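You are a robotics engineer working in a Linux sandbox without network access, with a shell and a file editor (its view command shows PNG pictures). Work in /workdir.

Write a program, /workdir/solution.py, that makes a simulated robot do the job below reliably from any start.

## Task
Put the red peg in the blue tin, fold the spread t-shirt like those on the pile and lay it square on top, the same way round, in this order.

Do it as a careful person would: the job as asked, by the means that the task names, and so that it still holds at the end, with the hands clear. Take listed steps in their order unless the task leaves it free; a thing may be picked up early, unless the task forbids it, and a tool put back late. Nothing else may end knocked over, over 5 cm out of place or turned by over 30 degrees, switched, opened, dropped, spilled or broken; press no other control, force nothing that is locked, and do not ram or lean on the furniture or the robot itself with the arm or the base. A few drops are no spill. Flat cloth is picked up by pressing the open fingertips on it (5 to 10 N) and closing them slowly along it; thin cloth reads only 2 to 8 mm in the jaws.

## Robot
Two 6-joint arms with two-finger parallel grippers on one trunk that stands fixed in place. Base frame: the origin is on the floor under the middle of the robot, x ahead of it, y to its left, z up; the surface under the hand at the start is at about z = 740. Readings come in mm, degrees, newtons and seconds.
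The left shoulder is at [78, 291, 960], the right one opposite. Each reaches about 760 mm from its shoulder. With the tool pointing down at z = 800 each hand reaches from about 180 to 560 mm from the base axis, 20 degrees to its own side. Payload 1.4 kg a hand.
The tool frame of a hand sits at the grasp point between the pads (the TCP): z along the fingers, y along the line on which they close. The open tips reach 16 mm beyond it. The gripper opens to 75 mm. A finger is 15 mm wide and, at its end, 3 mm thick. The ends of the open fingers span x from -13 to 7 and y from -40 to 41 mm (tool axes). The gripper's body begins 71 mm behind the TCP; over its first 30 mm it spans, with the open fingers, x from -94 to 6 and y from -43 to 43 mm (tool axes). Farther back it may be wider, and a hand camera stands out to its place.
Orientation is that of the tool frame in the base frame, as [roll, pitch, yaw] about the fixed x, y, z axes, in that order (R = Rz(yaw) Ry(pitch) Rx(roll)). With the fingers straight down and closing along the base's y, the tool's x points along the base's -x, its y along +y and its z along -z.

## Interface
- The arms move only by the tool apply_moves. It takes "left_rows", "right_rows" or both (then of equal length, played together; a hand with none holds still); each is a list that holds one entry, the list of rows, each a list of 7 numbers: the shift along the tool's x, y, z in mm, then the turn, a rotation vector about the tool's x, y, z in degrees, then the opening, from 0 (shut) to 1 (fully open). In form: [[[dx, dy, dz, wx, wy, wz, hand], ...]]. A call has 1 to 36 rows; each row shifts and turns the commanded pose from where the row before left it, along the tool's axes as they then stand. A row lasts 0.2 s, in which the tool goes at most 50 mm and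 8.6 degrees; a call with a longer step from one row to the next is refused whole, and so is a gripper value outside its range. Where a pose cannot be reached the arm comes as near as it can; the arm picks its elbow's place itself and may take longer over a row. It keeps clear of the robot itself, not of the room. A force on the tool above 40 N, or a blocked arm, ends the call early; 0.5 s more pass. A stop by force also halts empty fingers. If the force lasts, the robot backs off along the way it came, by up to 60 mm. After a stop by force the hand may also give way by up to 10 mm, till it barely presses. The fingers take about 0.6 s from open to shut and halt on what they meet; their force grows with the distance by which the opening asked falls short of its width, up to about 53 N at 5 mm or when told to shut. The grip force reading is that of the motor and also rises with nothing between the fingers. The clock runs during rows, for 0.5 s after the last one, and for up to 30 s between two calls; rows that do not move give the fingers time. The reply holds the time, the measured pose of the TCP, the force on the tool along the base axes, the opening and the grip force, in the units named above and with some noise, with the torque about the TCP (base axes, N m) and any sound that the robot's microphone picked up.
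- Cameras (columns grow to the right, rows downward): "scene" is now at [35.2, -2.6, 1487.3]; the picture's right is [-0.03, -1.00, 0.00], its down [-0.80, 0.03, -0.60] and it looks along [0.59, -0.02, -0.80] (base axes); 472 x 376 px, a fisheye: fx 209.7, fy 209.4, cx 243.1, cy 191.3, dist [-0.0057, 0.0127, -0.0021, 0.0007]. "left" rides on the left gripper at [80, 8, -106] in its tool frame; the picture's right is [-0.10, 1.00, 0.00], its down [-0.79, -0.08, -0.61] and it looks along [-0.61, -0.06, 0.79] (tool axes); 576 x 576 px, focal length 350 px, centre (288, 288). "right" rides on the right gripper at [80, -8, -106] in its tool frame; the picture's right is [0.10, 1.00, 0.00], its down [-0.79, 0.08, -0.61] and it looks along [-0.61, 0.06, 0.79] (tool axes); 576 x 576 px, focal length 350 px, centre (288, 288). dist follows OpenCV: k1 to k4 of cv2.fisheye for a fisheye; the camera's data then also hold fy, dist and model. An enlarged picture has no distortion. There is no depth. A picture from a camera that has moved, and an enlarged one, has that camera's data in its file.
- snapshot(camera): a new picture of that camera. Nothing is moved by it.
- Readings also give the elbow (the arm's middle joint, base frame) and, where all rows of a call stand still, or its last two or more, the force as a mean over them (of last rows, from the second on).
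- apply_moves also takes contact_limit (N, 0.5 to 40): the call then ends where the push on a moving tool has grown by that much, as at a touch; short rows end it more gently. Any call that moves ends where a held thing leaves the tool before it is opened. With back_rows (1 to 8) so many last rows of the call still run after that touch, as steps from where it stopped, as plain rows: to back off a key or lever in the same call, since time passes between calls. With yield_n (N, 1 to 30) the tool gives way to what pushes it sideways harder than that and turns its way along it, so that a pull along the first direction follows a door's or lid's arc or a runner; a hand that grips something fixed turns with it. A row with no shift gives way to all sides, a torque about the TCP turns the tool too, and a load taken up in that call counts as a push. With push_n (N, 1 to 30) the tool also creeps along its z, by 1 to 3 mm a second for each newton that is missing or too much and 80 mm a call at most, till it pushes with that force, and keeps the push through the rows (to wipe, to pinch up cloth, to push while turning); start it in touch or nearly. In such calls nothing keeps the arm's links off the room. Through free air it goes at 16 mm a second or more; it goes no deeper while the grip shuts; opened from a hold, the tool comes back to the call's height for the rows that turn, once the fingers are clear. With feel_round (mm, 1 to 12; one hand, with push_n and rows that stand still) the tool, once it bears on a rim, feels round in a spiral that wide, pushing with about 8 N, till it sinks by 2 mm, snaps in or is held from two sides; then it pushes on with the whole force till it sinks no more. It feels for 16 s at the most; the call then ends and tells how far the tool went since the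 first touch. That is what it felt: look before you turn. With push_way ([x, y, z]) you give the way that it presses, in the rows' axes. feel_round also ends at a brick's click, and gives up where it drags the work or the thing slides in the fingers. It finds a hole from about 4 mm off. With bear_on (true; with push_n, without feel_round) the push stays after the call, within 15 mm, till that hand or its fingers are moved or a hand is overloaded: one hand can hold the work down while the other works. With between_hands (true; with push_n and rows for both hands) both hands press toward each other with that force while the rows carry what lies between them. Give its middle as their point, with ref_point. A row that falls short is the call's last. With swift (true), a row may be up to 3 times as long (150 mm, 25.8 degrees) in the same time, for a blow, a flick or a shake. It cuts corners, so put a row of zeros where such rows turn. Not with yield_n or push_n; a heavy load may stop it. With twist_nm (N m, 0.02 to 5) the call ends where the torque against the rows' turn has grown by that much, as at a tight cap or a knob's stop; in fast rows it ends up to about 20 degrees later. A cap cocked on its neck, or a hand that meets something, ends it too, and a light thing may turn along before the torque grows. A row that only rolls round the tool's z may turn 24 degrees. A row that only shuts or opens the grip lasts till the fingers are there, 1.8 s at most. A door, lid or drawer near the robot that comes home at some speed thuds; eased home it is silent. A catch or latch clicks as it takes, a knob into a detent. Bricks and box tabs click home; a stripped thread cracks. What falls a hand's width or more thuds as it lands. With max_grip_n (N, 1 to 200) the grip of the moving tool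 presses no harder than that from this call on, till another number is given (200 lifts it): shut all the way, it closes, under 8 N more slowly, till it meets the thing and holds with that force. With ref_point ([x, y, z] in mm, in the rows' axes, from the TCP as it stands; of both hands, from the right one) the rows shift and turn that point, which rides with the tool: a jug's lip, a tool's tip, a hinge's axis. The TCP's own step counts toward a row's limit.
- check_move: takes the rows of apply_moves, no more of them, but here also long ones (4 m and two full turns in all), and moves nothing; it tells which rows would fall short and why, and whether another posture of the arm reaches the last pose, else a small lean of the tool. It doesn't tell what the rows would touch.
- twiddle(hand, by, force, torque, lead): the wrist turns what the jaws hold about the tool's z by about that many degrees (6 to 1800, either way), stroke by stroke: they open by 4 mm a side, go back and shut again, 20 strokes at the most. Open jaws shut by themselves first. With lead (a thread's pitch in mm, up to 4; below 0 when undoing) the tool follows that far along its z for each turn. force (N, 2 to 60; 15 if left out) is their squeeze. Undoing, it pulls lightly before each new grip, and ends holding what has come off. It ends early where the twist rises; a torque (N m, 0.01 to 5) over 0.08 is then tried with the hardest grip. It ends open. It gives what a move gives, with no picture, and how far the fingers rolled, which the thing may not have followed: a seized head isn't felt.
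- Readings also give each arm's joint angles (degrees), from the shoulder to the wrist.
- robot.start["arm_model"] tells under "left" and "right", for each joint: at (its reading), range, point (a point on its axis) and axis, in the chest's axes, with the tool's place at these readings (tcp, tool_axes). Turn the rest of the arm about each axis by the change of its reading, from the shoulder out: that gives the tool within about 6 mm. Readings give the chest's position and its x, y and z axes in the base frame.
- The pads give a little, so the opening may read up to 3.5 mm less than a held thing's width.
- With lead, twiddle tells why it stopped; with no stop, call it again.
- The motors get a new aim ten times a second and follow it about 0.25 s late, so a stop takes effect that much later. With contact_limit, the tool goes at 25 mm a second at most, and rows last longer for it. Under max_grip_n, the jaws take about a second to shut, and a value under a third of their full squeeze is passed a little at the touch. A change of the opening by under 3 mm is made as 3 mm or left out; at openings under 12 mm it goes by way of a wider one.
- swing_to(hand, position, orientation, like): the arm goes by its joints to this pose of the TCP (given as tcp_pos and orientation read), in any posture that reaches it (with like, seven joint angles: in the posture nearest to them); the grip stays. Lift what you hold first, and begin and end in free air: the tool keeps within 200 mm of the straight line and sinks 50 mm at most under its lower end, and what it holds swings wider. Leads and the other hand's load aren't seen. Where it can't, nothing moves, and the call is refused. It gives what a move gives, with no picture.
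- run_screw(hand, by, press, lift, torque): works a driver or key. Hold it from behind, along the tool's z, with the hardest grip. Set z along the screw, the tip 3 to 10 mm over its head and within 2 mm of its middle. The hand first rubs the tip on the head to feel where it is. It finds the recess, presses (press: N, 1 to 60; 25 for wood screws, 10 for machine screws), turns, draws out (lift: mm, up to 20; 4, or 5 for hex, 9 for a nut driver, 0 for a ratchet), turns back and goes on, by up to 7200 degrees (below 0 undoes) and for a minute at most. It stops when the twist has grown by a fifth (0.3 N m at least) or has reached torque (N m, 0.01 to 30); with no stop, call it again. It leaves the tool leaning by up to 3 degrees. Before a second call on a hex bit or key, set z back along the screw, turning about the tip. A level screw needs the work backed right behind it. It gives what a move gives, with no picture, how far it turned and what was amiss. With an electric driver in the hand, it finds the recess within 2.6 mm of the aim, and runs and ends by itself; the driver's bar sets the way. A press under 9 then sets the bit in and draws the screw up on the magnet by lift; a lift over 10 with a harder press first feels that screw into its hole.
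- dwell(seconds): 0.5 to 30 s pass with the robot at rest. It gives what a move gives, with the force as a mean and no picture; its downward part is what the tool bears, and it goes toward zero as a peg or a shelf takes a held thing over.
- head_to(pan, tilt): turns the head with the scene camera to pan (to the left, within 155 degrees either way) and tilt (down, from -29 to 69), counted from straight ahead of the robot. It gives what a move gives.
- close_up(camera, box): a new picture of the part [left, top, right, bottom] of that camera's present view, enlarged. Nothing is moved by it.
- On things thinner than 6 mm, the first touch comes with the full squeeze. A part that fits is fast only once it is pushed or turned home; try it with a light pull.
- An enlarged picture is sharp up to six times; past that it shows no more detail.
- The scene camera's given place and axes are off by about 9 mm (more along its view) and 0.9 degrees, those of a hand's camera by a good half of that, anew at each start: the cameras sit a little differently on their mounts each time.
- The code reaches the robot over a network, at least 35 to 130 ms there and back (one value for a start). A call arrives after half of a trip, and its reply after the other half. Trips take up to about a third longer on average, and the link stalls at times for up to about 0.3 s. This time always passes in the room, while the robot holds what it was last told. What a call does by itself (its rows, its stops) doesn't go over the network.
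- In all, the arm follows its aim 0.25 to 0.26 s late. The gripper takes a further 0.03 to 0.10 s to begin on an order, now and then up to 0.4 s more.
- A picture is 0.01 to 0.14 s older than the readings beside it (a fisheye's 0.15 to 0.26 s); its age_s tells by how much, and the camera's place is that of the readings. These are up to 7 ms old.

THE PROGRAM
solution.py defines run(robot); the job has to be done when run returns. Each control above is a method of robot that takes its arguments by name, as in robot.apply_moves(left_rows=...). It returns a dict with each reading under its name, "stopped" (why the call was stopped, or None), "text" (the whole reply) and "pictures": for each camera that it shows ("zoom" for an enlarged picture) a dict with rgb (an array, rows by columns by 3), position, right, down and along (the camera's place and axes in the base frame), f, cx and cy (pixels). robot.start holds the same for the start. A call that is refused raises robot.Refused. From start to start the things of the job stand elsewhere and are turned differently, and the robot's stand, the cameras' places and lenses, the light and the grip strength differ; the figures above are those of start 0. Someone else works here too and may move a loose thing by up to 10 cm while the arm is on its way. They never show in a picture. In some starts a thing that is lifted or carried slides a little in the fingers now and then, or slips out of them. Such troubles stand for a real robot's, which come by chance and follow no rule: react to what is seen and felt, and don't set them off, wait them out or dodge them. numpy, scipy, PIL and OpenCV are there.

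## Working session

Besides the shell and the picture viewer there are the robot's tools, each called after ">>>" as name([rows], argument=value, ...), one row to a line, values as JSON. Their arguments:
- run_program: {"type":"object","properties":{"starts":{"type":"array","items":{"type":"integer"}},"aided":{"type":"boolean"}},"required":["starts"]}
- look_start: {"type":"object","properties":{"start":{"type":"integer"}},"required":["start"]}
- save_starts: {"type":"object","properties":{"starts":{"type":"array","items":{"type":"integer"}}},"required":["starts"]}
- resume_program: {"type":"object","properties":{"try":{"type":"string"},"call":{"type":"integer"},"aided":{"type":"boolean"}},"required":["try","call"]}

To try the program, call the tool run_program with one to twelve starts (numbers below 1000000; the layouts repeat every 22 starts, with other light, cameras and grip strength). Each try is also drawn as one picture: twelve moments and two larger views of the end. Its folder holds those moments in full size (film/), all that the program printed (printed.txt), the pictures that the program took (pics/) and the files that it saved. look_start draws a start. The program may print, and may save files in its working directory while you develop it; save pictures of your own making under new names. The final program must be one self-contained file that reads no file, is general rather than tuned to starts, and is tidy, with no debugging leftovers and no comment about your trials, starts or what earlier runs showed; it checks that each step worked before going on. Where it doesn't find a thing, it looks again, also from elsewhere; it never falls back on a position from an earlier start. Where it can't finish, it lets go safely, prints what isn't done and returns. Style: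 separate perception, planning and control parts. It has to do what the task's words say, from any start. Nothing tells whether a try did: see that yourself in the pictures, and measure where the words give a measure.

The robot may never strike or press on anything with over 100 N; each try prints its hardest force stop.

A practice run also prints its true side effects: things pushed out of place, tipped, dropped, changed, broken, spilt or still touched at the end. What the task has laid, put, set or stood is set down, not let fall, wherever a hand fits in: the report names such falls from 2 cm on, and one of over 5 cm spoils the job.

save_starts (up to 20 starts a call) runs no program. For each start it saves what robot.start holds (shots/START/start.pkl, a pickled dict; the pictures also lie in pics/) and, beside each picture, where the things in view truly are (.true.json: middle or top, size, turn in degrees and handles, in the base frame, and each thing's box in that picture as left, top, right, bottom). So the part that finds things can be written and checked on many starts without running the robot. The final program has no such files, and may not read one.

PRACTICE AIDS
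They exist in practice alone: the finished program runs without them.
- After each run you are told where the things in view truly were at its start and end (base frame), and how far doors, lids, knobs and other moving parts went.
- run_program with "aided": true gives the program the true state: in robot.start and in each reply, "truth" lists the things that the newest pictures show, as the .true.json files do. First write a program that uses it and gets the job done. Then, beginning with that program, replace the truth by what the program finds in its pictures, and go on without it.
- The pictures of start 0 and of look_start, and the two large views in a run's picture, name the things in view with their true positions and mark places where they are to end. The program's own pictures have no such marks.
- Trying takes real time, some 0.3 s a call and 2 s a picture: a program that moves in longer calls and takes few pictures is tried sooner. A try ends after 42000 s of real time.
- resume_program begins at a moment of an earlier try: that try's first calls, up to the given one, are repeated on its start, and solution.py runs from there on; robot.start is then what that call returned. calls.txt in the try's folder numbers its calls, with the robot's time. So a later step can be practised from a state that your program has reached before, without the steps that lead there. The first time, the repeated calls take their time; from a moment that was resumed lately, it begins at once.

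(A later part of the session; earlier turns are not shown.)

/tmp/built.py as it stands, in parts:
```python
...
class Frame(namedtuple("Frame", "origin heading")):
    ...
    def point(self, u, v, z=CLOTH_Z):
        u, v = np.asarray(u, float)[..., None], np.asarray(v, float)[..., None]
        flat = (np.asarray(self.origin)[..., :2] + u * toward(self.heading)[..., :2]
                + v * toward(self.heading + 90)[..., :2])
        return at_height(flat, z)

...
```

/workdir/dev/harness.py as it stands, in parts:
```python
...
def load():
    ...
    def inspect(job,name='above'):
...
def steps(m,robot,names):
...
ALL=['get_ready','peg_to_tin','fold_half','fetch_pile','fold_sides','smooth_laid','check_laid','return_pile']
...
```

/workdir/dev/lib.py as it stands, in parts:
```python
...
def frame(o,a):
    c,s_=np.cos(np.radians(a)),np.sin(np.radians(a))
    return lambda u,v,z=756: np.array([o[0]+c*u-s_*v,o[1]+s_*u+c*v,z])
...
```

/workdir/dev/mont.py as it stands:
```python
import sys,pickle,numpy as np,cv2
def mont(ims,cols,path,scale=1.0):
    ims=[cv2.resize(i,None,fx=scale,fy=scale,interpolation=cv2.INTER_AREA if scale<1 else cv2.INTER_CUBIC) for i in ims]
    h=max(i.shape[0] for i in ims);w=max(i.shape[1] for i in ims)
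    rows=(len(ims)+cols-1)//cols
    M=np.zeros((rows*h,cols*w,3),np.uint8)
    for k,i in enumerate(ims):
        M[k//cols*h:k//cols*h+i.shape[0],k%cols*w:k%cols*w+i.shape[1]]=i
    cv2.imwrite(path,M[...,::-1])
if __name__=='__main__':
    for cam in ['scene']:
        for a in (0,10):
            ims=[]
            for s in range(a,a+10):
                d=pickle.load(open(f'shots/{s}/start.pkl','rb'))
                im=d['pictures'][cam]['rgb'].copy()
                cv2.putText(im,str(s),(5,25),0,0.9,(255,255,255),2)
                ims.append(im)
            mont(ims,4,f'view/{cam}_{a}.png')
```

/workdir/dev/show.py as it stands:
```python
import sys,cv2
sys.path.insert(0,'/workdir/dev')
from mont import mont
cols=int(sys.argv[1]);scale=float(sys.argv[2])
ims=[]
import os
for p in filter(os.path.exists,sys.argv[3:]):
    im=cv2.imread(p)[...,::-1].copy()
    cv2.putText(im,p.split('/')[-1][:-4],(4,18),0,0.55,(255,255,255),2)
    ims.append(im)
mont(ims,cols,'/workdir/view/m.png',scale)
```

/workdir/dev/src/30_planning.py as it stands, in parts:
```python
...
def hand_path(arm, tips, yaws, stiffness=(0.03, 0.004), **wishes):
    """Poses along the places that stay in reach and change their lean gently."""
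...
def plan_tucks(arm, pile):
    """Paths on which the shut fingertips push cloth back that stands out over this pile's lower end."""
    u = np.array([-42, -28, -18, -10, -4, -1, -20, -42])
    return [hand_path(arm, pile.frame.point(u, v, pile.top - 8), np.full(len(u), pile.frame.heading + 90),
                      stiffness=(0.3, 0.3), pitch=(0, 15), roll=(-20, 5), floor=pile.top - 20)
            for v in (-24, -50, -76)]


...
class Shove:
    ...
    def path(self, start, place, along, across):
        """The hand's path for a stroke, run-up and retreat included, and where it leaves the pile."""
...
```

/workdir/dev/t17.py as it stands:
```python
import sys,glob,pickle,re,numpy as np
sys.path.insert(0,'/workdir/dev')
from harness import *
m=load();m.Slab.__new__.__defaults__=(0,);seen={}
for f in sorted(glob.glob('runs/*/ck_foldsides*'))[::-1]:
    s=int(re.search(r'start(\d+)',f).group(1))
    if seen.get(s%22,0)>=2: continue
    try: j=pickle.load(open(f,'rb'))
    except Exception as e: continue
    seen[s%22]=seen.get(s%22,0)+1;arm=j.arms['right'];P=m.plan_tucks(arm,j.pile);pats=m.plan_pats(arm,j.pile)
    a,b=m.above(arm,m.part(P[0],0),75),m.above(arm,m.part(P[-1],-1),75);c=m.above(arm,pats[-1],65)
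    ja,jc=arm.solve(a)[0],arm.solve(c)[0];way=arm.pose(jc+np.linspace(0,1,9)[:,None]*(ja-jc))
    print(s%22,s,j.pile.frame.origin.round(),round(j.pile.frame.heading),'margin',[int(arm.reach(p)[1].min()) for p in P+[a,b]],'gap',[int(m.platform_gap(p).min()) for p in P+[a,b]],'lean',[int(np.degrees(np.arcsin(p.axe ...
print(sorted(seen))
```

```bash
cd /workdir; python3 - <<'E'
p='dev/src/30_planning.py';s=open(p).read()
s=s.replace('''    u = np.array([-42, -28, -18, -10, -4, -1, -20, -42])
    return [hand_path(arm, pile.frame.point(u, v, pile.top - 8), np.full(len(u), pile.frame.heading + 90),
                      stiffness=(0.3, 0.3), pitch=(0, 15), roll=(-20, 5), floor=pile.top - 20)
''','''    u = np.array([-40, -28, -18, -10, -4, -1, -20, -40])
    lean = np.interp(u, [-40, -10], [5, 20])        # the fingertips lead, so the cloth is not bent down
    return [hand_path(arm, pile.frame.point(u, v, pile.top - 8), np.full(len(u), pile.frame.heading + 90),
                      pitch=(0, 15), roll=(-lean, 8), floor=pile.top - 20)
''')
open(p,'w').write(s)
E
python3 dev/t17.py | sort -n | awk 'NR%4==0 || /^3 /'
cat > dev/wrapper4.py <<'E'
import sys; sys.path.insert(0,'/workdir/dev')
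from harness import *
def run(robot):
    m=load();inspect=m.inspect
    def some(job,name='above'):
        m.MOSAIC=name!='above';inspect(job,name)
    m.inspect=some
    steps(m,robot,ALL[:7])
E
cp dev/wrapper4.py solution.py
```

```text
1 397 [ 331. -318.] -5 margin [35, 32, 29, 40, 33] gap [63, 60, 58, 69, 64] lean [17, 17, 17] swing 59 845
3 443 [ 274. -231.] -24 margin [45, 43, 43, 38, 35] gap [22, 22, 18, 34, 24] lean [12, 7, 6] swing 39 844
3 575 [ 263. -237.] -21 margin [44, 43, 42, 37, 34] gap [20, 20, 20, 26, 20] lean [7, 7, 2] swing 34 840
5 533 [ 335. -222.] -17 margin [48, 44, 40, 44, 41] gap [69, 62, 54, 69, 54] lean [17, 17, 17] swing 47 842
7 381 [ 286. -227.] -15 margin [38, 37, 35, 39, 36] gap [23, 26, 22, 25, 25] lean [17, 12, 12] swing 41 845
9 471 [ 284. -223.] -14 margin [39, 36, 35, 39, 36] gap [23, 25, 21, 23, 24] lean [17, 12, 12] swing 41 844
11 429 [ 349. -299.] -3 margin [39, 36, 30, 40, 36] gap [80, 78, 77, 87, 85] lean [17, 17, 17] swing 62 841
13 519 [ 329. -226.] -16 margin [47, 42, 38, 43, 40] gap [65, 58, 50, 65, 50] lean [17, 17, 17] swing 47 842
15 345 [ 350. -294.] -5 margin [40, 38, 33, 42, 37] gap [81, 79, 77, 88, 84] lean [17, 17, 17] swing 61 846
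17 545 [ 326. -301.] -15 margin [40, 37, 36, 40, 39] gap [63, 57, 50, 64, 51] lean [17, 17, 17] swing 54 842
19 525 [ 320. -269.] -6 margin [38, 36, 35, 40, 39] gap [53, 50, 47, 59, 53] lean [17, 17, 17] swing 54 843
21 461 [ 305. -250.] -15 margin [38, 35, 32, 40, 37] gap [43, 36, 29, 43, 31] lean [17, 17, 17] swing 46 841
```

>>> run_program(starts=[585,591,594,595,596,588,589,593,575,519,514,516], aided=true)

```text
start 585: the program ran to its end; ended at 427 s after 265 calls; force stops 0; side effects: shirt pile was pushed out of place; picture: runs/047_start585/film.png
truly, at the start (base frame, mm): red peg middle [329.0, 74.0, 748.0], turned 1.0 degrees; blue tin inside top [595.0, 268.0, 744.0], turned -19.0 degrees; yellow t-shirt middle [501.0, -139.0, 742.0], its own corners (two of the hem, then the upper outer ends) [[253.0, 2.0, 742.0], [288.0, -329.0, 742.0], [642.0, -378.0, 743.0], [589.0, 124.0, 743.0]], the middle of its top edge [703.0, -118.0, 742.0], 100% lying open; blue tin middle [595.0, 268.0, 763.0], turned -109.0 degrees
truly, at the end (base frame, mm): red peg middle [595.0, 266.0, 752.0], turned -2.0 degrees; blue tin inside top [595.0, 268.0, 744.0], turned -19.0 degrees; yellow t-shirt middle [428.0, -259.0, 794.0], its own corners (two of the hem, then the upper outer ends) [[544.0, -253.0, 783.0], [492.0, -276.0, 783.0], [434.0, -222.0, 782.0], [440.0, -302.0, 791.0]], the middle of its top edge [541.0, -295.0, 790.0], 28% lying open; blue tin middle [595.0, 268.0, 763.0], turned -109.0 degrees; folded yellow t-shirt middle [449.0, -258.0, 771.0], turned -107.0 degrees

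start 591: the program ran to its end; ended at 404 s after 263 calls; force stops 0; side effects: shirt pile was pushed out of place; picture: runs/047_start591/film.png
truly, at the start (base frame, mm): red peg middle [480.0, -3.0, 748.0], turned -6.0 degrees; blue tin inside top [497.0, 200.0, 744.0], turned 40.0 degrees; yellow t-shirt middle [551.0, -189.0, 742.0], its own corners (two of the hem, then the upper outer ends) [[303.0, -48.0, 742.0], [338.0, -379.0, 742.0], [692.0, -428.0, 743.0], [639.0, 74.0, 743.0]], the middle of its top edge [753.0, -168.0, 742.0], 100% lying open; blue tin middle [497.0, 200.0, 763.0], turned -50.0 degrees
truly, at the end (base frame, mm): red peg middle [495.0, 199.0, 752.0], turned -10.0 degrees; blue tin inside top [497.0, 200.0, 744.0], turned 40.0 degrees; yellow t-shirt middle [407.0, -283.0, 791.0], its own corners (two of the hem, then the upper outer ends) [[517.0, -265.0, 783.0], [476.0, -307.0, 783.0], [425.0, -238.0, 783.0], [447.0, -323.0, 794.0]], the middle of its top edge [520.0, -308.0, 783.0], 30% lying open; blue tin middle [497.0, 200.0, 763.0], turned -50.0 degrees; folded yellow t-shirt middle [424.0, -281.0, 771.0], turned -102.0 degrees; folded yellow t-shirt middle [432.0, -291.0, 750.0], turned -104.0 degrees; medium clay pot middle [410.0, 710.0, 1141.0], turned 0.0 degrees

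start 594: the program ran to its end; ended at 375 s after 247 calls; force stops 0; side effects: shirt pile was pushed out of place; picture: runs/047_start594/film.png
truly, at the start (base frame, mm): red peg middle [444.0, 122.0, 748.0], turned 6.0 degrees; blue tin inside top [420.0, 232.0, 744.0], turned -24.0 degrees; yellow t-shirt middle [501.0, -139.0, 742.0], its own corners (two of the hem, then the upper outer ends) [[253.0, 2.0, 742.0], [288.0, -329.0, 742.0], [642.0, -378.0, 743.0], [589.0, 124.0, 743.0]], the middle of its top edge [703.0, -118.0, 742.0], 100% lying open; blue tin middle [420.0, 232.0, 763.0], turned -114.0 degrees
truly, at the end (base frame, mm): red peg middle [421.0, 229.0, 752.0], turned -11.0 degrees; blue tin inside top [420.0, 232.0, 744.0], turned -24.0 degrees; yellow t-shirt middle [423.0, -235.0, 793.0], its own corners (two of the hem, then the upper outer ends) [[537.0, -229.0, 783.0], [494.0, -257.0, 783.0], [437.0, -204.0, 782.0], [438.0, -284.0, 791.0]], the middle of its top edge [535.0, -258.0, 784.0], 29% lying open; blue tin middle [420.0, 232.0, 763.0], turned -114.0 degrees; folded yellow t-shirt middle [439.0, -237.0, 771.0], turned -104.0 degrees; folded yellow t-shirt middle [447.0, -245.0, 750.0], turned -106.0 degrees; medium clay pot middle [360.0, 760.0, 1141.0], turned 0.0 degrees

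start 595: the program ran to its end; ended at 417 s after 272 calls; force stops 0; side effects: shirt pile was pushed out of place; picture: runs/047_start595/film.png
truly, at the start (base frame, mm): red peg middle [498.0, 79.0, 748.0], turned -12.0 degrees; blue tin inside top [555.0, 174.0, 744.0], turned -8.0 degrees; yellow t-shirt middle [501.0, -189.0, 742.0], its own corners (two of the hem, then the upper outer ends) [[253.0, -48.0, 742.0], [288.0, -379.0, 742.0], [642.0, -428.0, 743.0], [589.0, 74.0, 743.0]], the middle of its top edge [703.0, -168.0, 742.0], 100% lying open; blue tin middle [555.0, 174.0, 763.0], turned -98.0 degrees; folded yellow t-shirt middle [471.0, -564.0, 771.0], turned -74.0 degrees; folded yellow t-shirt middle [484.0, -563.0, 750.0], turned -77.0 degrees
truly, at the end (base frame, mm): red peg middle [554.0, 172.0, 752.0], turned -15.0 degrees; blue tin inside top [555.0, 174.0, 744.0], turned -8.0 degrees; yellow t-shirt middle [439.0, -301.0, 792.0], its own corners (two of the hem, then the upper outer ends) [[499.0, -251.0, 787.0], [492.0, -297.0, 783.0], [425.0, -265.0, 783.0], [475.0, -327.0, 794.0]], the middle of its top edge [561.0, -321.0, 783.0], 31% lying open; blue tin middle [555.0, 174.0, 763.0], turned -98.0 degrees; medium clay pot middle [360.0, 710.0, 1141.0], turned 0.0 degrees; folded yellow t-shirt middle [460.0, -303.0, 771.0], turned -95.0 degrees; folded yellow t-shirt middle [470.0, -313.0, 750.0], turned -97.0 degrees

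start 596: the program ran to its end; ended at 377 s after 241 calls; force stops 0; side effects: shirt pile was pushed out of place; picture: runs/047_start596/film.png
truly, at the start (base frame, mm): red peg middle [343.0, 83.0, 748.0], turned -46.0 degrees; blue tin inside top [581.0, 235.0, 744.0], turned 19.0 degrees; yellow t-shirt middle [501.0, -139.0, 742.0], its own corners (two of the hem, then the upper outer ends) [[253.0, 2.0, 742.0], [288.0, -329.0, 742.0], [642.0, -378.0, 743.0], [589.0, 124.0, 743.0]], the middle of its top edge [703.0, -118.0, 742.0], 100% lying open; blue tin middle [581.0, 235.0, 763.0], turned -71.0 degrees
truly, at the end (base frame, mm): red peg middle [577.0, 235.0, 752.0], turned -8.0 degrees; blue tin inside top [581.0, 235.0, 744.0], turned 19.0 degrees; yellow t-shirt middle [454.0, -272.0, 793.0], its own corners (two of the hem, then the upper outer ends) [[564.0, -267.0, 783.0], [533.0, -305.0, 783.0], [475.0, -226.0, 783.0], [466.0, -313.0, 792.0]], the middle of its top edge [565.0, -307.0, 785.0], 28% lying open; blue tin middle [581.0, 235.0, 763.0], turned -71.0 degrees; folded yellow t-shirt middle [467.0, -275.0, 771.0], turned -105.0 degrees

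start 588: the program ran to its end; ended at 409 s after 262 calls; force stops 0; side effects: shirt pile was pushed out of place; picture: runs/047_start588/film.png
truly, at the start (base frame, mm): red peg middle [341.0, 29.0, 748.0], turned -34.0 degrees; yellow t-shirt middle [501.0, -189.0, 742.0], its own corners (two of the hem, then the upper outer ends) [[253.0, -48.0, 742.0], [288.0, -379.0, 742.0], [642.0, -428.0, 743.0], [589.0, 74.0, 743.0]], the middle of its top edge [703.0, -168.0, 742.0], 100% lying open; blue tin middle [567.0, 178.0, 763.0], turned -75.0 degrees
truly, at the end (base frame, mm): red peg middle [559.0, 178.0, 752.0], turned -15.0 degrees; blue tin inside top [567.0, 178.0, 744.0], turned 15.0 degrees; yellow t-shirt middle [438.0, -302.0, 791.0], its own corners (two of the hem, then the upper outer ends) [[543.0, -275.0, 783.0], [508.0, -306.0, 783.0], [450.0, -250.0, 783.0], [459.0, -341.0, 792.0]], the middle of its top edge [556.0, -310.0, 783.0], 30% lying open; blue tin middle [567.0, 178.0, 763.0], turned -75.0 degrees; medium clay pot middle [360.0, 710.0, 1141.0], turned 0.0 degrees; folded yellow t-shirt middle [452.0, -300.0, 771.0], turned -93.0 degrees; folded yellow t-shirt middle [458.0, -311.0, 750.0], turned -91.0 degrees

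start 589: the program ran to its end; ended at 379 s after 247 calls; force stops 0; side effects: shirt pile was pushed out of place; picture: runs/047_start589/film.png
truly, at the start (base frame, mm): red peg middle [473.0, -33.0, 748.0], turned -41.0 degrees; blue tin inside top [501.0, 151.0, 744.0], turned -16.0 degrees; yellow t-shirt middle [551.0, -239.0, 742.0], its own corners (two of the hem, then the upper outer ends) [[303.0, -98.0, 742.0], [338.0, -429.0, 742.0], [692.0, -478.0, 743.0], [639.0, 24.0, 743.0]], the middle of its top edge [753.0, -218.0, 742.0], 100% lying open; blue tin middle [501.0, 151.0, 763.0], turned -106.0 degrees
truly, at the end (base frame, mm): red peg middle [499.0, 151.0, 752.0], turned -15.0 degrees; blue tin inside top [501.0, 151.0, 744.0], turned -16.0 degrees; yellow t-shirt middle [423.0, -322.0, 792.0], its own corners (two of the hem, then the upper outer ends) [[532.0, -307.0, 783.0], [495.0, -339.0, 783.0], [434.0, -276.0, 783.0], [437.0, -364.0, 791.0]], the middle of its top edge [539.0, -348.0, 783.0], 30% lying open; medium clay pot middle [410.0, 660.0, 1141.0], turned 0.0 degrees; blue tin middle [501.0, 151.0, 763.0], turned -106.0 degrees; folded yellow t-shirt middle [440.0, -325.0, 771.0], turned -101.0 degrees; folded yellow t-shirt middle [444.0, -342.0, 750.0], turned -102.0 degrees; large clay pot middle [-22.0, 660.0, 870.0], turned 0.0 degrees

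start 593: the program ran to its end; ended at 421 s after 264 calls; force stops 0; side effects: shirt pile was pushed out of place; picture: runs/047_start593/film.png
truly, at the start (base frame, mm): red peg middle [445.0, 71.0, 748.0], turned 17.0 degrees; blue tin inside top [524.0, 185.0, 744.0], turned 10.0 degrees; yellow t-shirt middle [501.0, -189.0, 742.0], its own corners (two of the hem, then the upper outer ends) [[253.0, -48.0, 742.0], [288.0, -379.0, 742.0], [642.0, -428.0, 743.0], [589.0, 74.0, 743.0]], the middle of its top edge [703.0, -168.0, 742.0], 100% lying open; blue tin middle [524.0, 185.0, 763.0], turned -80.0 degrees
truly, at the end (base frame, mm): red peg middle [522.0, 184.0, 752.0], turned -11.0 degrees; blue tin inside top [524.0, 185.0, 744.0], turned 10.0 degrees; yellow t-shirt middle [427.0, -273.0, 792.0], its own corners (two of the hem, then the upper outer ends) [[545.0, -258.0, 783.0], [502.0, -297.0, 783.0], [447.0, -233.0, 783.0], [444.0, -310.0, 791.0]], the middle of its top edge [539.0, -303.0, 785.0], 30% lying open; blue tin middle [524.0, 185.0, 763.0], turned -80.0 degrees; medium clay pot middle [360.0, 710.0, 1141.0], turned 0.0 degrees; folded yellow t-shirt middle [438.0, -275.0, 771.0], turned -104.0 degrees; folded yellow t-shirt middle [446.0, -285.0, 750.0], turned -105.0 degrees

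start 575: the program ran to its end; ended at 399 s after 256 calls; force stops 0; side effects: shirt pile was pushed out of place; picture: runs/047_start575/film.png
truly, at the start (base frame, mm): red peg middle [303.0, 119.0, 748.0], turned -51.0 degrees; blue tin inside top [471.0, 271.0, 744.0], turned 35.0 degrees; yellow t-shirt middle [451.0, -139.0, 742.0], its own corners (two of the hem, then the upper outer ends) [[203.0, 2.0, 742.0], [238.0, -329.0, 742.0], [592.0, -378.0, 743.0], [539.0, 124.0, 743.0]], the middle of its top edge [653.0, -118.0, 742.0], 100% lying open; blue tin middle [471.0, 271.0, 763.0], turned -55.0 degrees
truly, at the end (base frame, mm): red peg middle [474.0, 268.0, 752.0], turned -5.0 degrees; blue tin inside top [471.0, 271.0, 744.0], turned 35.0 degrees; yellow t-shirt middle [349.0, -280.0, 792.0], its own corners (two of the hem, then the upper outer ends) [[464.0, -286.0, 783.0], [430.0, -313.0, 783.0], [379.0, -231.0, 783.0], [347.0, -327.0, 791.0]], the middle of its top edge [454.0, -328.0, 789.0], 28% lying open; blue tin middle [471.0, 271.0, 763.0], turned -55.0 degrees; folded yellow t-shirt middle [366.0, -279.0, 771.0], turned -114.0 degrees; folded yellow t-shirt middle [370.0, -283.0, 750.0], turned -116.0 degrees

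start 519: the program ran to its end; ended at 368 s after 241 calls; force stops 0; side effects: shirt pile was pushed out of place; picture: runs/047_start519/film.png
truly, at the start (base frame, mm): red peg middle [329.0, 74.0, 748.0], turned 1.0 degrees; yellow t-shirt middle [501.0, -139.0, 742.0], its own corners (two of the hem, then the upper outer ends) [[253.0, 2.0, 742.0], [288.0, -329.0, 742.0], [642.0, -378.0, 743.0], [589.0, 124.0, 743.0]], the middle of its top edge [703.0, -118.0, 742.0], 100% lying open; blue tin middle [595.0, 268.0, 763.0], turned -109.0 degrees; folded yellow t-shirt middle [438.0, -518.0, 771.0], turned -104.0 degrees
truly, at the end (base frame, mm): red peg middle [597.0, 264.0, 752.0], turned -3.0 degrees; blue tin inside top [595.0, 268.0, 744.0], turned -19.0 degrees; yellow t-shirt middle [415.0, -256.0, 791.0], its own corners (two of the hem, then the upper outer ends) [[531.0, -252.0, 783.0], [486.0, -291.0, 783.0], [430.0, -214.0, 783.0], [439.0, -305.0, 791.0]], the middle of its top edge [522.0, -296.0, 784.0], 29% lying open; blue tin middle [595.0, 268.0, 763.0], turned -109.0 degrees; folded yellow t-shirt middle [438.0, -256.0, 771.0], turned -107.0 degrees; folded yellow t-shirt middle [446.0, -262.0, 750.0], turned -109.0 degrees

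start 514: the program ran to its end; ended at 380 s after 250 calls; force stops 0; side effects: shirt pile was pushed out of place; picture: runs/047_start514/film.png
truly, at the start (base frame, mm): red peg middle [457.0, 43.0, 748.0], turned -9.0 degrees; blue tin inside top [542.0, 226.0, 744.0], turned -21.0 degrees; yellow t-shirt middle [551.0, -189.0, 742.0], its own corners (two of the hem, then the upper outer ends) [[303.0, -48.0, 742.0], [338.0, -379.0, 742.0], [692.0, -428.0, 743.0], [639.0, 74.0, 743.0]], the middle of its top edge [753.0, -168.0, 742.0], 100% lying open; blue tin middle [542.0, 226.0, 763.0], turned -111.0 degrees
truly, at the end (base frame, mm): red peg middle [541.0, 224.0, 752.0], turned -6.0 degrees; blue tin inside top [542.0, 226.0, 744.0], turned -21.0 degrees; yellow t-shirt middle [453.0, -263.0, 793.0], its own corners (two of the hem, then the upper outer ends) [[567.0, -234.0, 783.0], [524.0, -267.0, 783.0], [461.0, -209.0, 783.0], [469.0, -306.0, 791.0]], the middle of its top edge [568.0, -277.0, 786.0], 28% lying open; blue tin middle [542.0, 226.0, 763.0], turned -111.0 degrees; medium clay pot middle [410.0, 710.0, 1141.0], turned 0.0 degrees

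start 516: the program ran to its end; ended at 468 s after 314 calls; force stops 0; side effects: shirt pile was pushed out of place; picture: runs/047_start516/film.png
truly, at the start (base frame, mm): red peg middle [503.0, 110.0, 748.0], turned -48.0 degrees; yellow t-shirt middle [551.0, -139.0, 742.0], its own corners (two of the hem, then the upper outer ends) [[303.0, 2.0, 742.0], [338.0, -329.0, 742.0], [692.0, -378.0, 743.0], [639.0, 124.0, 743.0]], the middle of its top edge [753.0, -118.0, 742.0], 100% lying open; blue tin middle [481.0, 226.0, 763.0], turned -96.0 degrees; folded yellow t-shirt middle [472.0, -480.0, 771.0], turned -75.0 degrees; folded yellow t-shirt middle [486.0, -479.0, 750.0], turned -77.0 degrees
truly, at the end (base frame, mm): red peg middle [479.0, 226.0, 752.0], turned -7.0 degrees; blue tin inside top [481.0, 226.0, 744.0], turned -6.0 degrees; yellow t-shirt middle [436.0, -247.0, 794.0], its own corners (two of the hem, then the upper outer ends) [[529.0, -205.0, 786.0], [505.0, -246.0, 783.0], [427.0, -212.0, 783.0], [475.0, -273.0, 794.0]], the middle of its top edge [547.0, -270.0, 783.0], 28% lying open; blue tin middle [481.0, 226.0, 763.0], turned -96.0 degrees; folded yellow t-shirt middle [454.0, -245.0, 771.0], turned -94.0 degrees
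```

```bash
cd /workdir; cp dev/built_v5.py solution.py; for d in runs/047_*; do echo -n "${d#runs/047_start} : "; grep -E " edge | wider |TROUBLE" $d/log.txt | grep -v TRUE | sed -E 's/.* edge .*\) ([-0-9.None]+)$/c=\1/; s/.* wider \{(.*)\} (.*)/[\1 f=\2]/; s/.* TROUBLE/TROUBLE/' | tr '\n' ' '; echo; grep TRUE $d/log.txt | tail -2 | sed -E 's/.*TRUE/   /'; done
python3 - <<'E'
import glob,cv2,sys
sys.path.insert(0,'dev')
from mont import mont
D=sorted(glob.glob('runs/047_*'))
for k,part in enumerate((D[:6],D[6:])):
    ims=[]
    for n in ('before','after'):
        for d in part:
            im=cv2.imread(d+'/'+n+'.png')[...,::-1].copy();cv2.putText(im,d[-3:]+' '+n,(4,18),0,.55,(255,255,255),2);ims.append(im)
    mont(ims,6,'view/m%d.png'%(k+1),0.9)
E
```

```text
514 : c=28.4 [l:-0.00 r:2.25 f=-6.6] c=17.4 c=14.4 
    neck (104 -7) NR FR FL NL ((-106 -92) (93 -96) (97 84) (-91 94)) own ((98 35) (60 -2) (-9 49) (8 -46)) 816 0.28
    neck (104 -7) NR FR FL NL ((-105 -91) (93 -96) (98 84) (-91 94)) own ((99 36) (60 -2) (-9 49) (9 -46)) 816 0.28
516 : TROUBLE peg_to_tin Trouble('the peg does not stay in its place') TROUBLE peg_to_tin Trouble('the peg does not stay in its place') c=19.4 [l:2.55 r:-1.05 f=-2.96] c=8.4 [l:8.0 r:0.75 f=-2.96] c=5.4 c=2.39 
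    neck (94 -20) NR FR FL NL ((-132 -74) (82 -99) (83 98) (-101 95)) own ((72 45) (51 2) (-29 31) (23 -26)) 821 0.28
    neck (95 -18) NR FR FL NL ((-122 -81) (82 -99) (83 98) (-101 95)) own ((72 45) (51 3) (-29 31) (23 -26)) 823 0.28
519 : c=-2.08 c=-2.08 
    neck (92 -14) NR FR FL NL ((-128 -95) (76 -103) (81 92) (-106 93)) own ((88 31) (56 -19) (-20 38) (15 -47)) 812 0.29
    neck (92 -14) NR FR FL NL ((-127 -95) (76 -103) (81 92) (-106 93)) own ((88 31) (56 -19) (-20 38) (15 -47)) 813 0.29
575 : c=8.9 [l:5.1 r:8.0 f=0.00] c=-2.11 c=-2.11 
    neck (101 -10) NR FR FL NL ((-113 -105) (98 -91) (92 85) (-104 91)) own ((94 33) (73 -7) (-6 49) (3 -52)) 810 0.29
    neck (100 -9) NR FR FL NL ((-113 -106) (98 -90) (90 85) (-105 90)) own ((92 33) (72 -5) (-8 49) (2 -52)) 811 0.28
585 : c=-1.84 [l:8.0 r:7.2 f=0.74] c=30.2 [l:13.6 r:12.3 f=-6.5] c=22.2 [l:12.8 r:12.3 f=-10.0] c=23.2 
    neck (99 -8) NR FR FL NL ((-106 -96) (77 -96) (85 90) (-107 86)) own ((89 33) (46 -5) (-25 30) (4 -45)) 827 0.28
    neck (99 -8) NR FR FL NL ((-106 -96) (77 -96) (85 90) (-107 86)) own ((89 33) (46 -5) (-25 30) (4 -45)) 827 0.28
588 : c=20.6 [l:1.20 r:-1.65 f=-3.4] c=0.61 c=2.61 
    neck (104 -5) NR FR FL NL ((-114 -101) (97 -94) (90 94) (-111 88)) own ((90 30) (56 -3) (-5 50) (9 -41)) 808 0.30
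    neck (104 -5) NR FR FL NL ((-113 -101) (97 -94) (90 94) (-111 88)) own ((90 30) (56 -3) (-5 50) (9 -41)) 808 0.30
589 : c=-1.21 c=-1.21 
    neck (102 -4) NR FR FL NL ((-112 -100) (89 -93) (90 96) (-105 101)) own ((87 35) (57 -3) (-15 47) (4 -39)) 813 0.30
    neck (102 -4) NR FR FL NL ((-112 -100) (89 -93) (91 95) (-105 101)) own ((87 35) (57 -3) (-15 47) (4 -39)) 815 0.30
591 : c=26.0 [l:-4.3 r:-7.2 f=-5.6] c=-18.0 [l:-5.4 r:-5.6 f=1.64] c=-7.0 c=-7.0 
    neck (100 -6) NR FR FL NL ((-121 -101) (94 -97) (85 101) (-113 90)) own ((88 35) (56 -15) (-8 42) (31 -36)) 809 0.30
    neck (100 -6) NR FR FL NL ((-121 -100) (94 -97) (85 101) (-113 90)) own ((88 35) (56 -15) (-8 42) (31 -36)) 809 0.30
593 : c=7.5 [l:-4.8 r:-0.15 f=0.00] c=3.5 c=4.5 
    neck (105 -3) NR FR FL NL ((-111 -102) (96 -93) (101 88) (-102 97)) own ((100 42) (67 -6) (-1 43) (14 -33)) 811 0.30
    neck (105 -3) NR FR FL NL ((-111 -102) (96 -93) (101 88) (-102 97)) own ((100 42) (67 -6) (-1 43) (14 -33)) 811 0.30
594 : c=7.0 [l:3.9 r:3.9 f=0.00] c=0.04 c=3.0 
    neck (98 3) NR FR FL NL ((-114 -96) (84 -97) (93 91) (-107 91)) own ((93 31) (58 -6) (-10 32) (10 -46)) 813 0.29
    neck (98 3) NR FR FL NL ((-114 -96) (84 -97) (93 91) (-107 91)) own ((93 31) (58 -6) (-10 32) (10 -46)) 813 0.29
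595 : c=-3.6 [l:1.35 r:3.5 f=1.44] c=-6.6 c=-0.60 
    neck (102 -9) NR FR FL NL ((-127 -89) (93 -88) (79 103) (-110 98)) own ((34 55) (31 9) (-38 35) (17 -23)) 815 0.31
    neck (102 -9) NR FR FL NL ((-123 -92) (93 -88) (79 103) (-110 98)) own ((34 55) (31 9) (-38 35) (17 -23)) 815 0.31
596 : c=18.1 c=18.1 
    neck (103 -6) NR FR FL NL ((-107 -88) (92 -95) (91 93) (-101 93)) own ((92 33) (72 -12) (-5 49) (9 -37)) 819 0.29
    neck (103 -6) NR FR FL NL ((-106 -87) (92 -95) (91 93) (-101 93)) own ((92 33) (72 -12) (-5 49) (9 -37)) 820 0.28
```

View /workdir/view/m1.png

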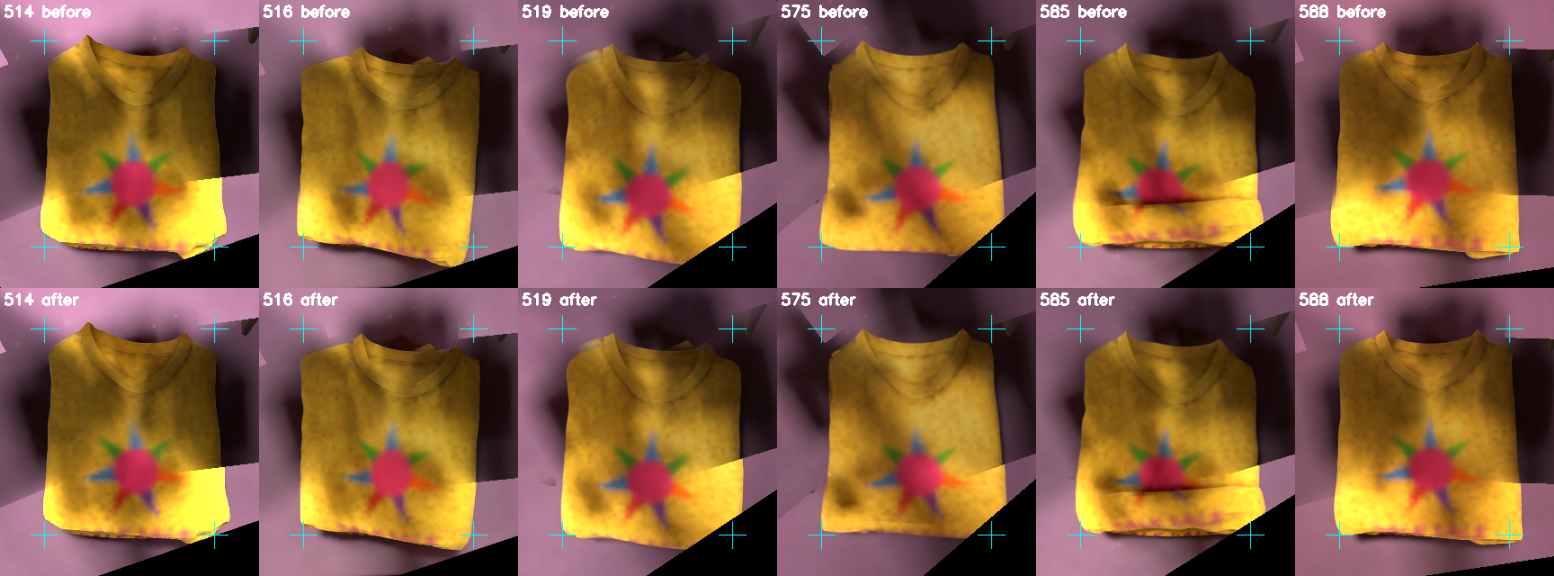

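View /workdir/view/m2.png

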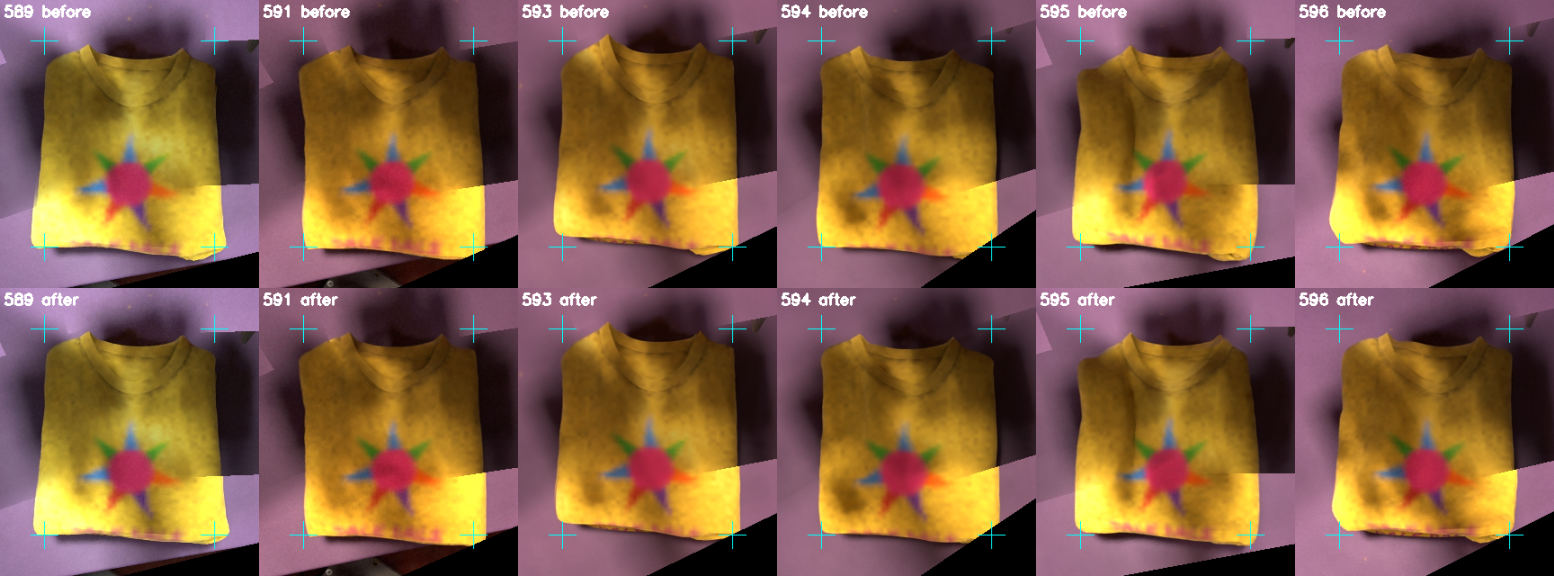

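```bash
cd /workdir; sed -n '/getready/,/pegtotin/p' runs/047_start516/log.txt | cut -c1-210 | head -40; grep -E "edge|doubled|pinched|bare" runs/047_start585/log.txt | cut -c1-200; sed -n '/def peg_to_tin/,/# ---- /p' dev/src/50_job.py | head -80; python3 dev/show.py 4 1 runs/047_start585/held*.png runs/047_start595/held*.png runs/047_start585/piece.png
```

```text
t=129.2 w=111 checkpoint getready
t=134.1 w=116 peg (([495.8 100.1] -47.5) 68.2 15.3 15.8) -> (([499.3  99.8] -49.6) 72.1 16.3 15.9)
t=135.2 w=118 peg (([499.3  99.8] -49.6) 72.1 16.3 15.9) -> (([483.  150.5] -3.5) 52.4 15.4 15.9)
t=138.8 w=120 peg (([483.  150.5] -3.5) 52.4 15.4 15.9) -> (([497.  101.1] -53.3) 70.8 10.9 15.8)
t=142.4 w=123 peg (([497.  101.1] -53.3) 70.8 10.9 15.8) -> (([497.5  98.6] -51.0) 71.7 16.0 15.9)
t=143.5 w=125 peg (([497.5  98.6] -51.0) 71.7 16.0 15.9) -> (([485.2 150.5] -2.73) 53.6 16.4 15.9)
t=147.0 w=128 peg (([485.2 150.5] -2.73) 53.6 16.4 15.9) -> (([497.6 101.2] -53.4) 69.7 11.3 15.8)
t=148.1 w=128 TROUBLE peg_to_tin Trouble('the peg does not stay in its place')
t=159.7 w=139 peg (([495.8 100.1] -47.5) 68.2 15.3 15.8) -> (([499.   99.9] -48.6) 71.9 16.3 15.9)
t=160.9 w=140 peg (([499.   99.9] -48.6) 71.9 16.3 15.9) -> (([481.6 150.7] -10.1) 56.3 14.2 15.9)
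t=164.3 w=143 peg (([481.6 150.7] -10.1) 56.3 14.2 15.9) -> (([497.3 100.9] -53.4) 70.2 11.1 15.8)
t=167.6 w=146 peg (([497.3 100.9] -53.4) 70.2 11.1 15.8) -> (([497.1  98.1] -49.9) 71.6 15.9 15.9)
t=168.8 w=148 peg (([497.1  98.1] -49.9) 71.6 15.9 15.9) -> (([484.2 151.4] -3.1) 56.3 16.4 15.9)
t=172.1 w=151 peg (([484.2 151.4] -3.1) 56.3 16.4 15.9) -> (([497.1 101.3] -53.4) 69.9 11.5 15.8)
t=173.3 w=152 TROUBLE peg_to_tin Trouble('the peg does not stay in its place')
t=184.9 w=162 peg (([495.  100.2] -47.4) 67.4 15.7 15.7) -> (([498.4  99.7] -48.5) 72.1 16.0 15.9)
t=186.1 w=163 peg (([498.4  99.7] -48.5) 72.1 16.0 15.9) -> (([500.5 100.2] -50.7) 74.0 16.7 15.8)
t=191.2 w=167 at peg -0.82
t=198.2 w=176 tin ([479.4 221.9] 50.4 38.6) -> ([481.3 216.6] 51.0 38.8)
t=199.4 w=178 tin ([481.3 216.6] 51.0 38.8) -> ([480.5 216.1] 51.0 38.8)
t=202.0 w=182 at tin -2.83
t=205.4 w=185 in tin ([480.3 216.3] 51.3 38.9) (([479.2 215.5] -7.2) 69.7 16.1 15.9)
t=208.8 w=188 checkpoint pegtotin
t=186.8 w=259 pinched {l:([-0.  -1.9 -0.4] 2.60) r:([ 1.1 -0.6 -1.2] 3.5)}
t=208.1 w=434 doubled ([448.1 115.9] -90.0) 227.6 (69.0 65.0)
t=252.7 w=473 doubled ([448.1 116.2] -90.0) 228.6 (69.0 65.0)
t=252.7 w=473 bare 88.0
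t=273.4 w=582 pinched {l:([ 0.1 -2.7 -1.5] 3.5) r:([-0.1  2.6 -0.6] 5.1)}
t=290.0 w=877 edge ([-2. -1.  1.] [ 6.  8. 10.]) -1.84
t=307.4 w=1200 edge ([ 0.  9. 14.] [10. 12. 13.]) 30.2
t=324.4 w=1462 edge ([13. 18. 24.] [19.5 20.  20. ]) 22.2
t=356.0 w=1757 edge ([14. 18. 22.] [13. 17. 18.]) 23.2
    def peg_to_tin(self):
        self.tin = self.seek(self.tin_in, "tin")
        peg = self.seek(self.peg_in, "peg")
        if not self.peg_is_in(peg):
            self.put_peg(self.take_peg(peg))
            view = self.eyes.hand("left")
            self.tin, peg = self.tin_in(view) or self.tin, self.peg_in(view)
            note("in tin", self.tin, peg)
            if not self.peg_is_in(peg):
                raise Trouble("the peg is not in the tin")
        self.hands.park("left")

    # ---- the shirt ----
```

View /workdir/view/m.png

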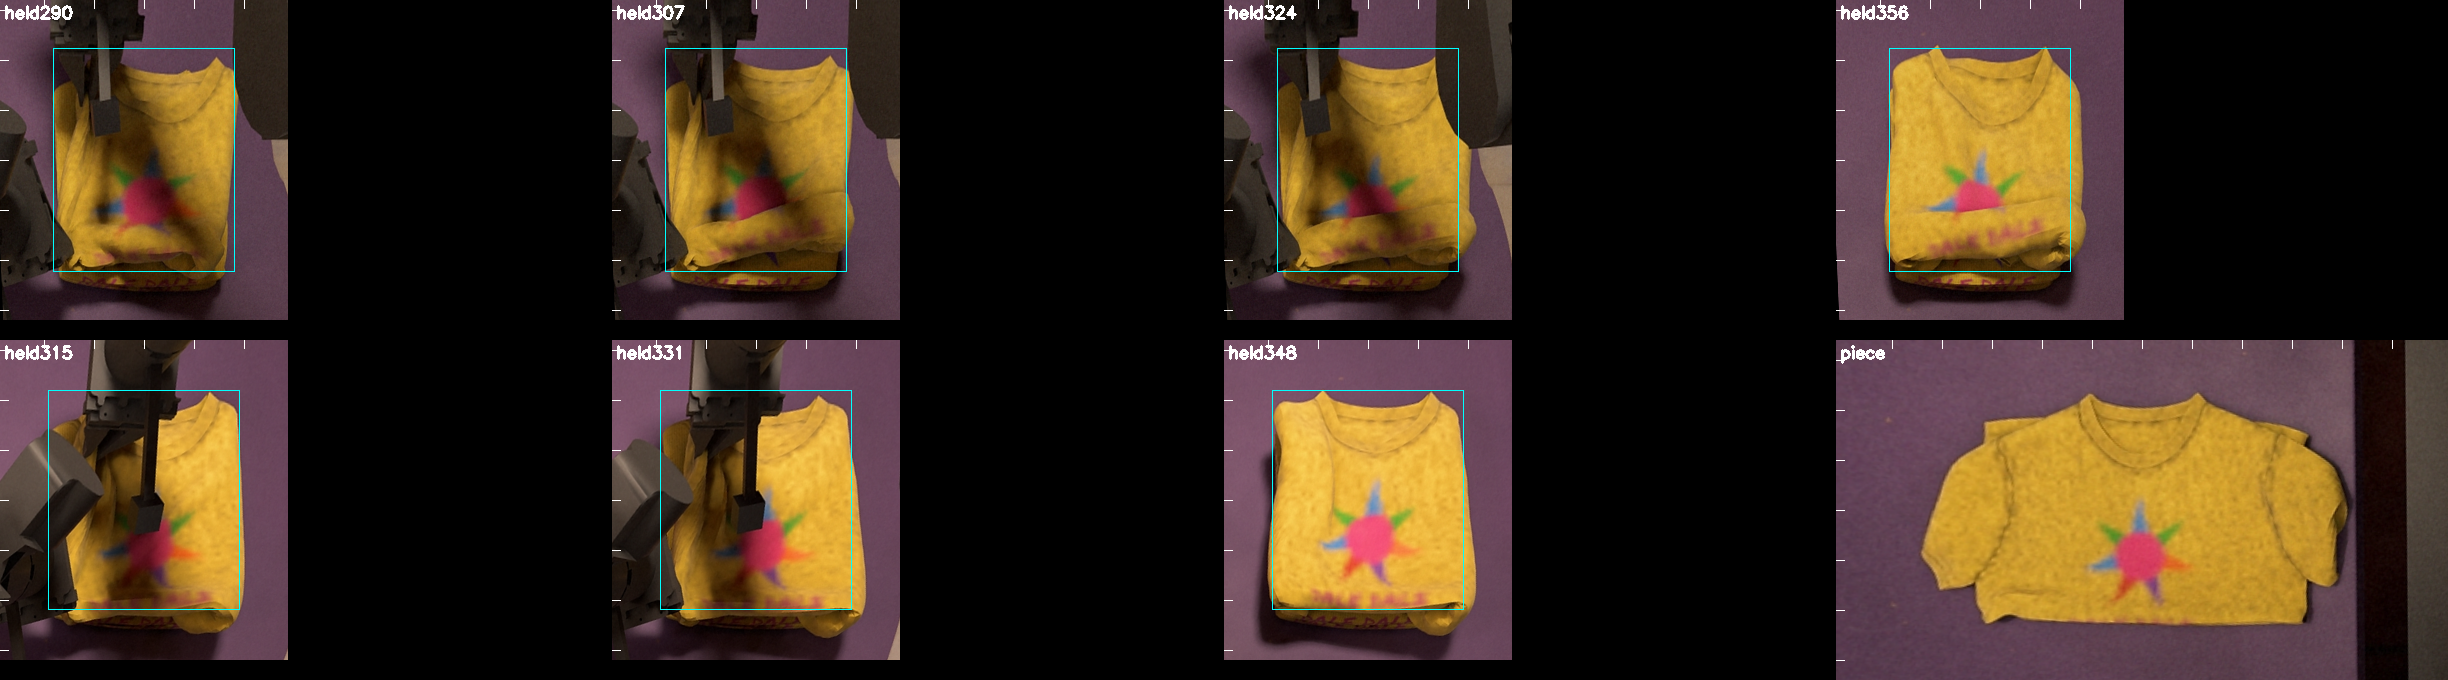

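```bash
cd /workdir; grep -l "does not stay" runs/*/log.txt; sed -n '/def peg_in/,/def peg_to_tin/p' dev/src/50_job.py; sed -n '/^def fit_silhouette/,/^def find_tin/p' dev/src/20_perception.py; ls runs/047_start516/pics | grep "left.png" | sed -n '13,24p' | tr '\n' ' '; python3 dev/show.py 4 0.6 $(ls runs/047_start516/pics/*left.png | sed -n '14,21p')
```

```text
runs/047_start516/log.txt
    def peg_in(self, view):
        chest = self.spread.point(self.shirt.print_at + np.array([-85, -85, 60, 60]), [-70, 70, 70, -70])
        prints = view.covered_by(chest) | view.covered_by(slab_corners(self.pile))
        return find_peg(view, view.covered_by(self.table) & ~prints)

    def tin_in(self, view):
        return find_tin(view, view.covered_by(self.table), self.tin)

    def seek(self, find, name):
        """Look for a thing with the head, then with the left hand from one place after another."""
        self.hands.park("left")
        thing = find(self.eyes.scene(LEFT_AREA))
        for point in LOOKOUTS:
            if thing is None:
                self.rig.travel({"left": lookout(self.arms["left"], point, 330)})
                thing = find(self.eyes.hand("left")) or find(self.eyes.scene(LEFT_AREA))
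        if thing is None:
            raise Trouble(f"the {name} is not to be seen")
        return thing

    def approach(self, thing, find, name, pose_at, heights, opening=None):
        """Come down over a thing by the hand's camera; start over where it has moved."""
        for _ in range(4):
            for height in heights:
                self.rig.travel({"left": above(self.arms["left"], pose_at(thing), height)}, opening)
                seen = find(self.eyes.hand("left"))
                note(name, thing, "->", seen)
                if seen is None or norm(seen.centre - thing.centre) > 20:
                    break
                thing = seen
            else:
                return thing
            self.rig.travel({"left": above(self.arms["left"], pose_at(thing), heights[0])})
            thing = seen or self.seek(find, name)
        raise Trouble(f"the {name} does not stay in its place")

    def holds_peg(self):
        return self.rig.opening["left"] == 0 and PEG_GAPS[0] < self.rig.gap("left") < PEG_GAPS[1]

    def peg_is_in(self, peg):
        return peg is not None and norm(peg.centre - self.tin.centre) < 0.6 * self.tin.radius

    def take_peg(self, peg):
        """Pick the peg up; returns it as it lay."""
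        def grasp(found):
            return plan_peg(self.arms["left"], found, self.tin)[0]

        peg = self.approach(peg, self.peg_in, "peg", grasp, (90, 35), 50)
        if self.hands.lower("left", grasp(peg), 28) > 9:
            raise Trouble("the fingers came down on the peg")
        note("at peg", self.rig.held_up("left"))
        self.rig.shift({"left": 0 * UP}, 1, 0, max_grip_n=20)
        self.rig.shift({"left": 15 * UP}, 1)
        if not self.holds_peg():
            self.rig.shift({"left": -15 * UP}, 2)
            self.release_peg()
            raise Trouble("the fingers missed the peg")
        return peg

    def release_peg(self):
        self.rig.shift({"left": 0 * UP}, 1, min(self.rig.gap("left") + 14, FULL_OPENING), max_grip_n=200)
        self.rig.shift({"left": 50 * UP}, 2)
        self.rig.travel({"left": above(self.arms["left"], self.rig.aimed("left"), 40)})

    def put_peg(self, peg):
        """Set the peg down in the tin, or else back where it lay."""
        def over(tin):
            return plan_peg(self.arms["left"], peg, tin)[1]

        try:
            self.rig.shift({"left": 60 * UP}, 2)
            self.tin = self.approach(self.tin, self.tin_in, "tin", over, (75, 55))
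            if not self.holds_peg():
                raise Trouble("the peg slipped out of the fingers")
            if self.hands.lower("left", over(self.tin), 50) > 16:
                raise Trouble("the peg met the tin's rim")
            note("at tin", self.rig.held_up("left"))
        except MISHAPS:
            self.hands.withdraw()
            if self.holds_peg():
                self.hands.lower("left", raised(plan_peg(self.arms["left"], peg, self.tin)[0], 3), 75)
                self.release_peg()
            raise
        self.release_peg()

    def peg_to_tin(self):
def fit_silhouette(sights, corners, spread):
    """Parameters of a convex solid whose silhouettes match the borders seen in views."""
    ways = toward(np.arange(0, 360, 7.5))[:, :2].T
    seen = []
    for view, border in sights:
        outermost = border[np.argmax(border @ ways, 0)]
        inside = np.all((outermost > 3) & (outermost < np.array(view.cloth.shape[::-1]) - 3), 1)
        size = norm(corners(np.zeros(len(spread))).mean(0) - view.origin) / view.focal
        seen.append((view, ways[:, inside], np.max(border @ ways[:, inside], 0), size))

    def misfit(x):
        points = corners(x)
        return 3 * np.concatenate([(np.max(view.pixels(points) @ way, 0) - reach) * size
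                                   for view, way, reach, size in seen])

    return robust_fit(misfit, spread, (60, 30, 15, 10, 6, 4, 4, 4))


def fit_block(sights, guess, size_spread, base=TABLE_Z):
    def block(x):
        return Block(guess.frame.moved(*x[:3]), *(np.array(guess[1:]) + x[3:]))

    return block(fit_silhouette(sights, lambda x: block_corners(block(x), base),
                                [20, 20, 15, *size_spread]))


def rough_block(points, height):
    """The smallest box round points on a level, its length the longer side."""
    middle, (length, width), heading = cv2.minAreaRect(np.float32(points[:, :2]))
    if width > length:
        length, width, heading = width, length, heading + 90
    return Block(Frame(np.array(middle), (heading + 90) % 180 - 90), length, width, height)


def find_peg(view, allowed, base=TABLE_Z):
    """The red peg, lying at this height within the mask allowed."""
    for border in blobs(shrunk(grown(view.red & allowed, 5), 5)):
        peg = rough_block(view.on_level(border, base + 8), 16.0)
        if 45 < peg.length < 110 and 8 < peg.width < 45:
            return fit_block([(view, border)], peg._replace(width=18.0), [8, 3, 1], base)
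    return None


def find_tin(view, allowed, known=None):
047_left.png 051_left.png 113_left.png 116_left.png 119_left.png 123_left.png 125_left.png 128_left.png 141_left.png 144_left.png 147_left.png 150_left.png 
```

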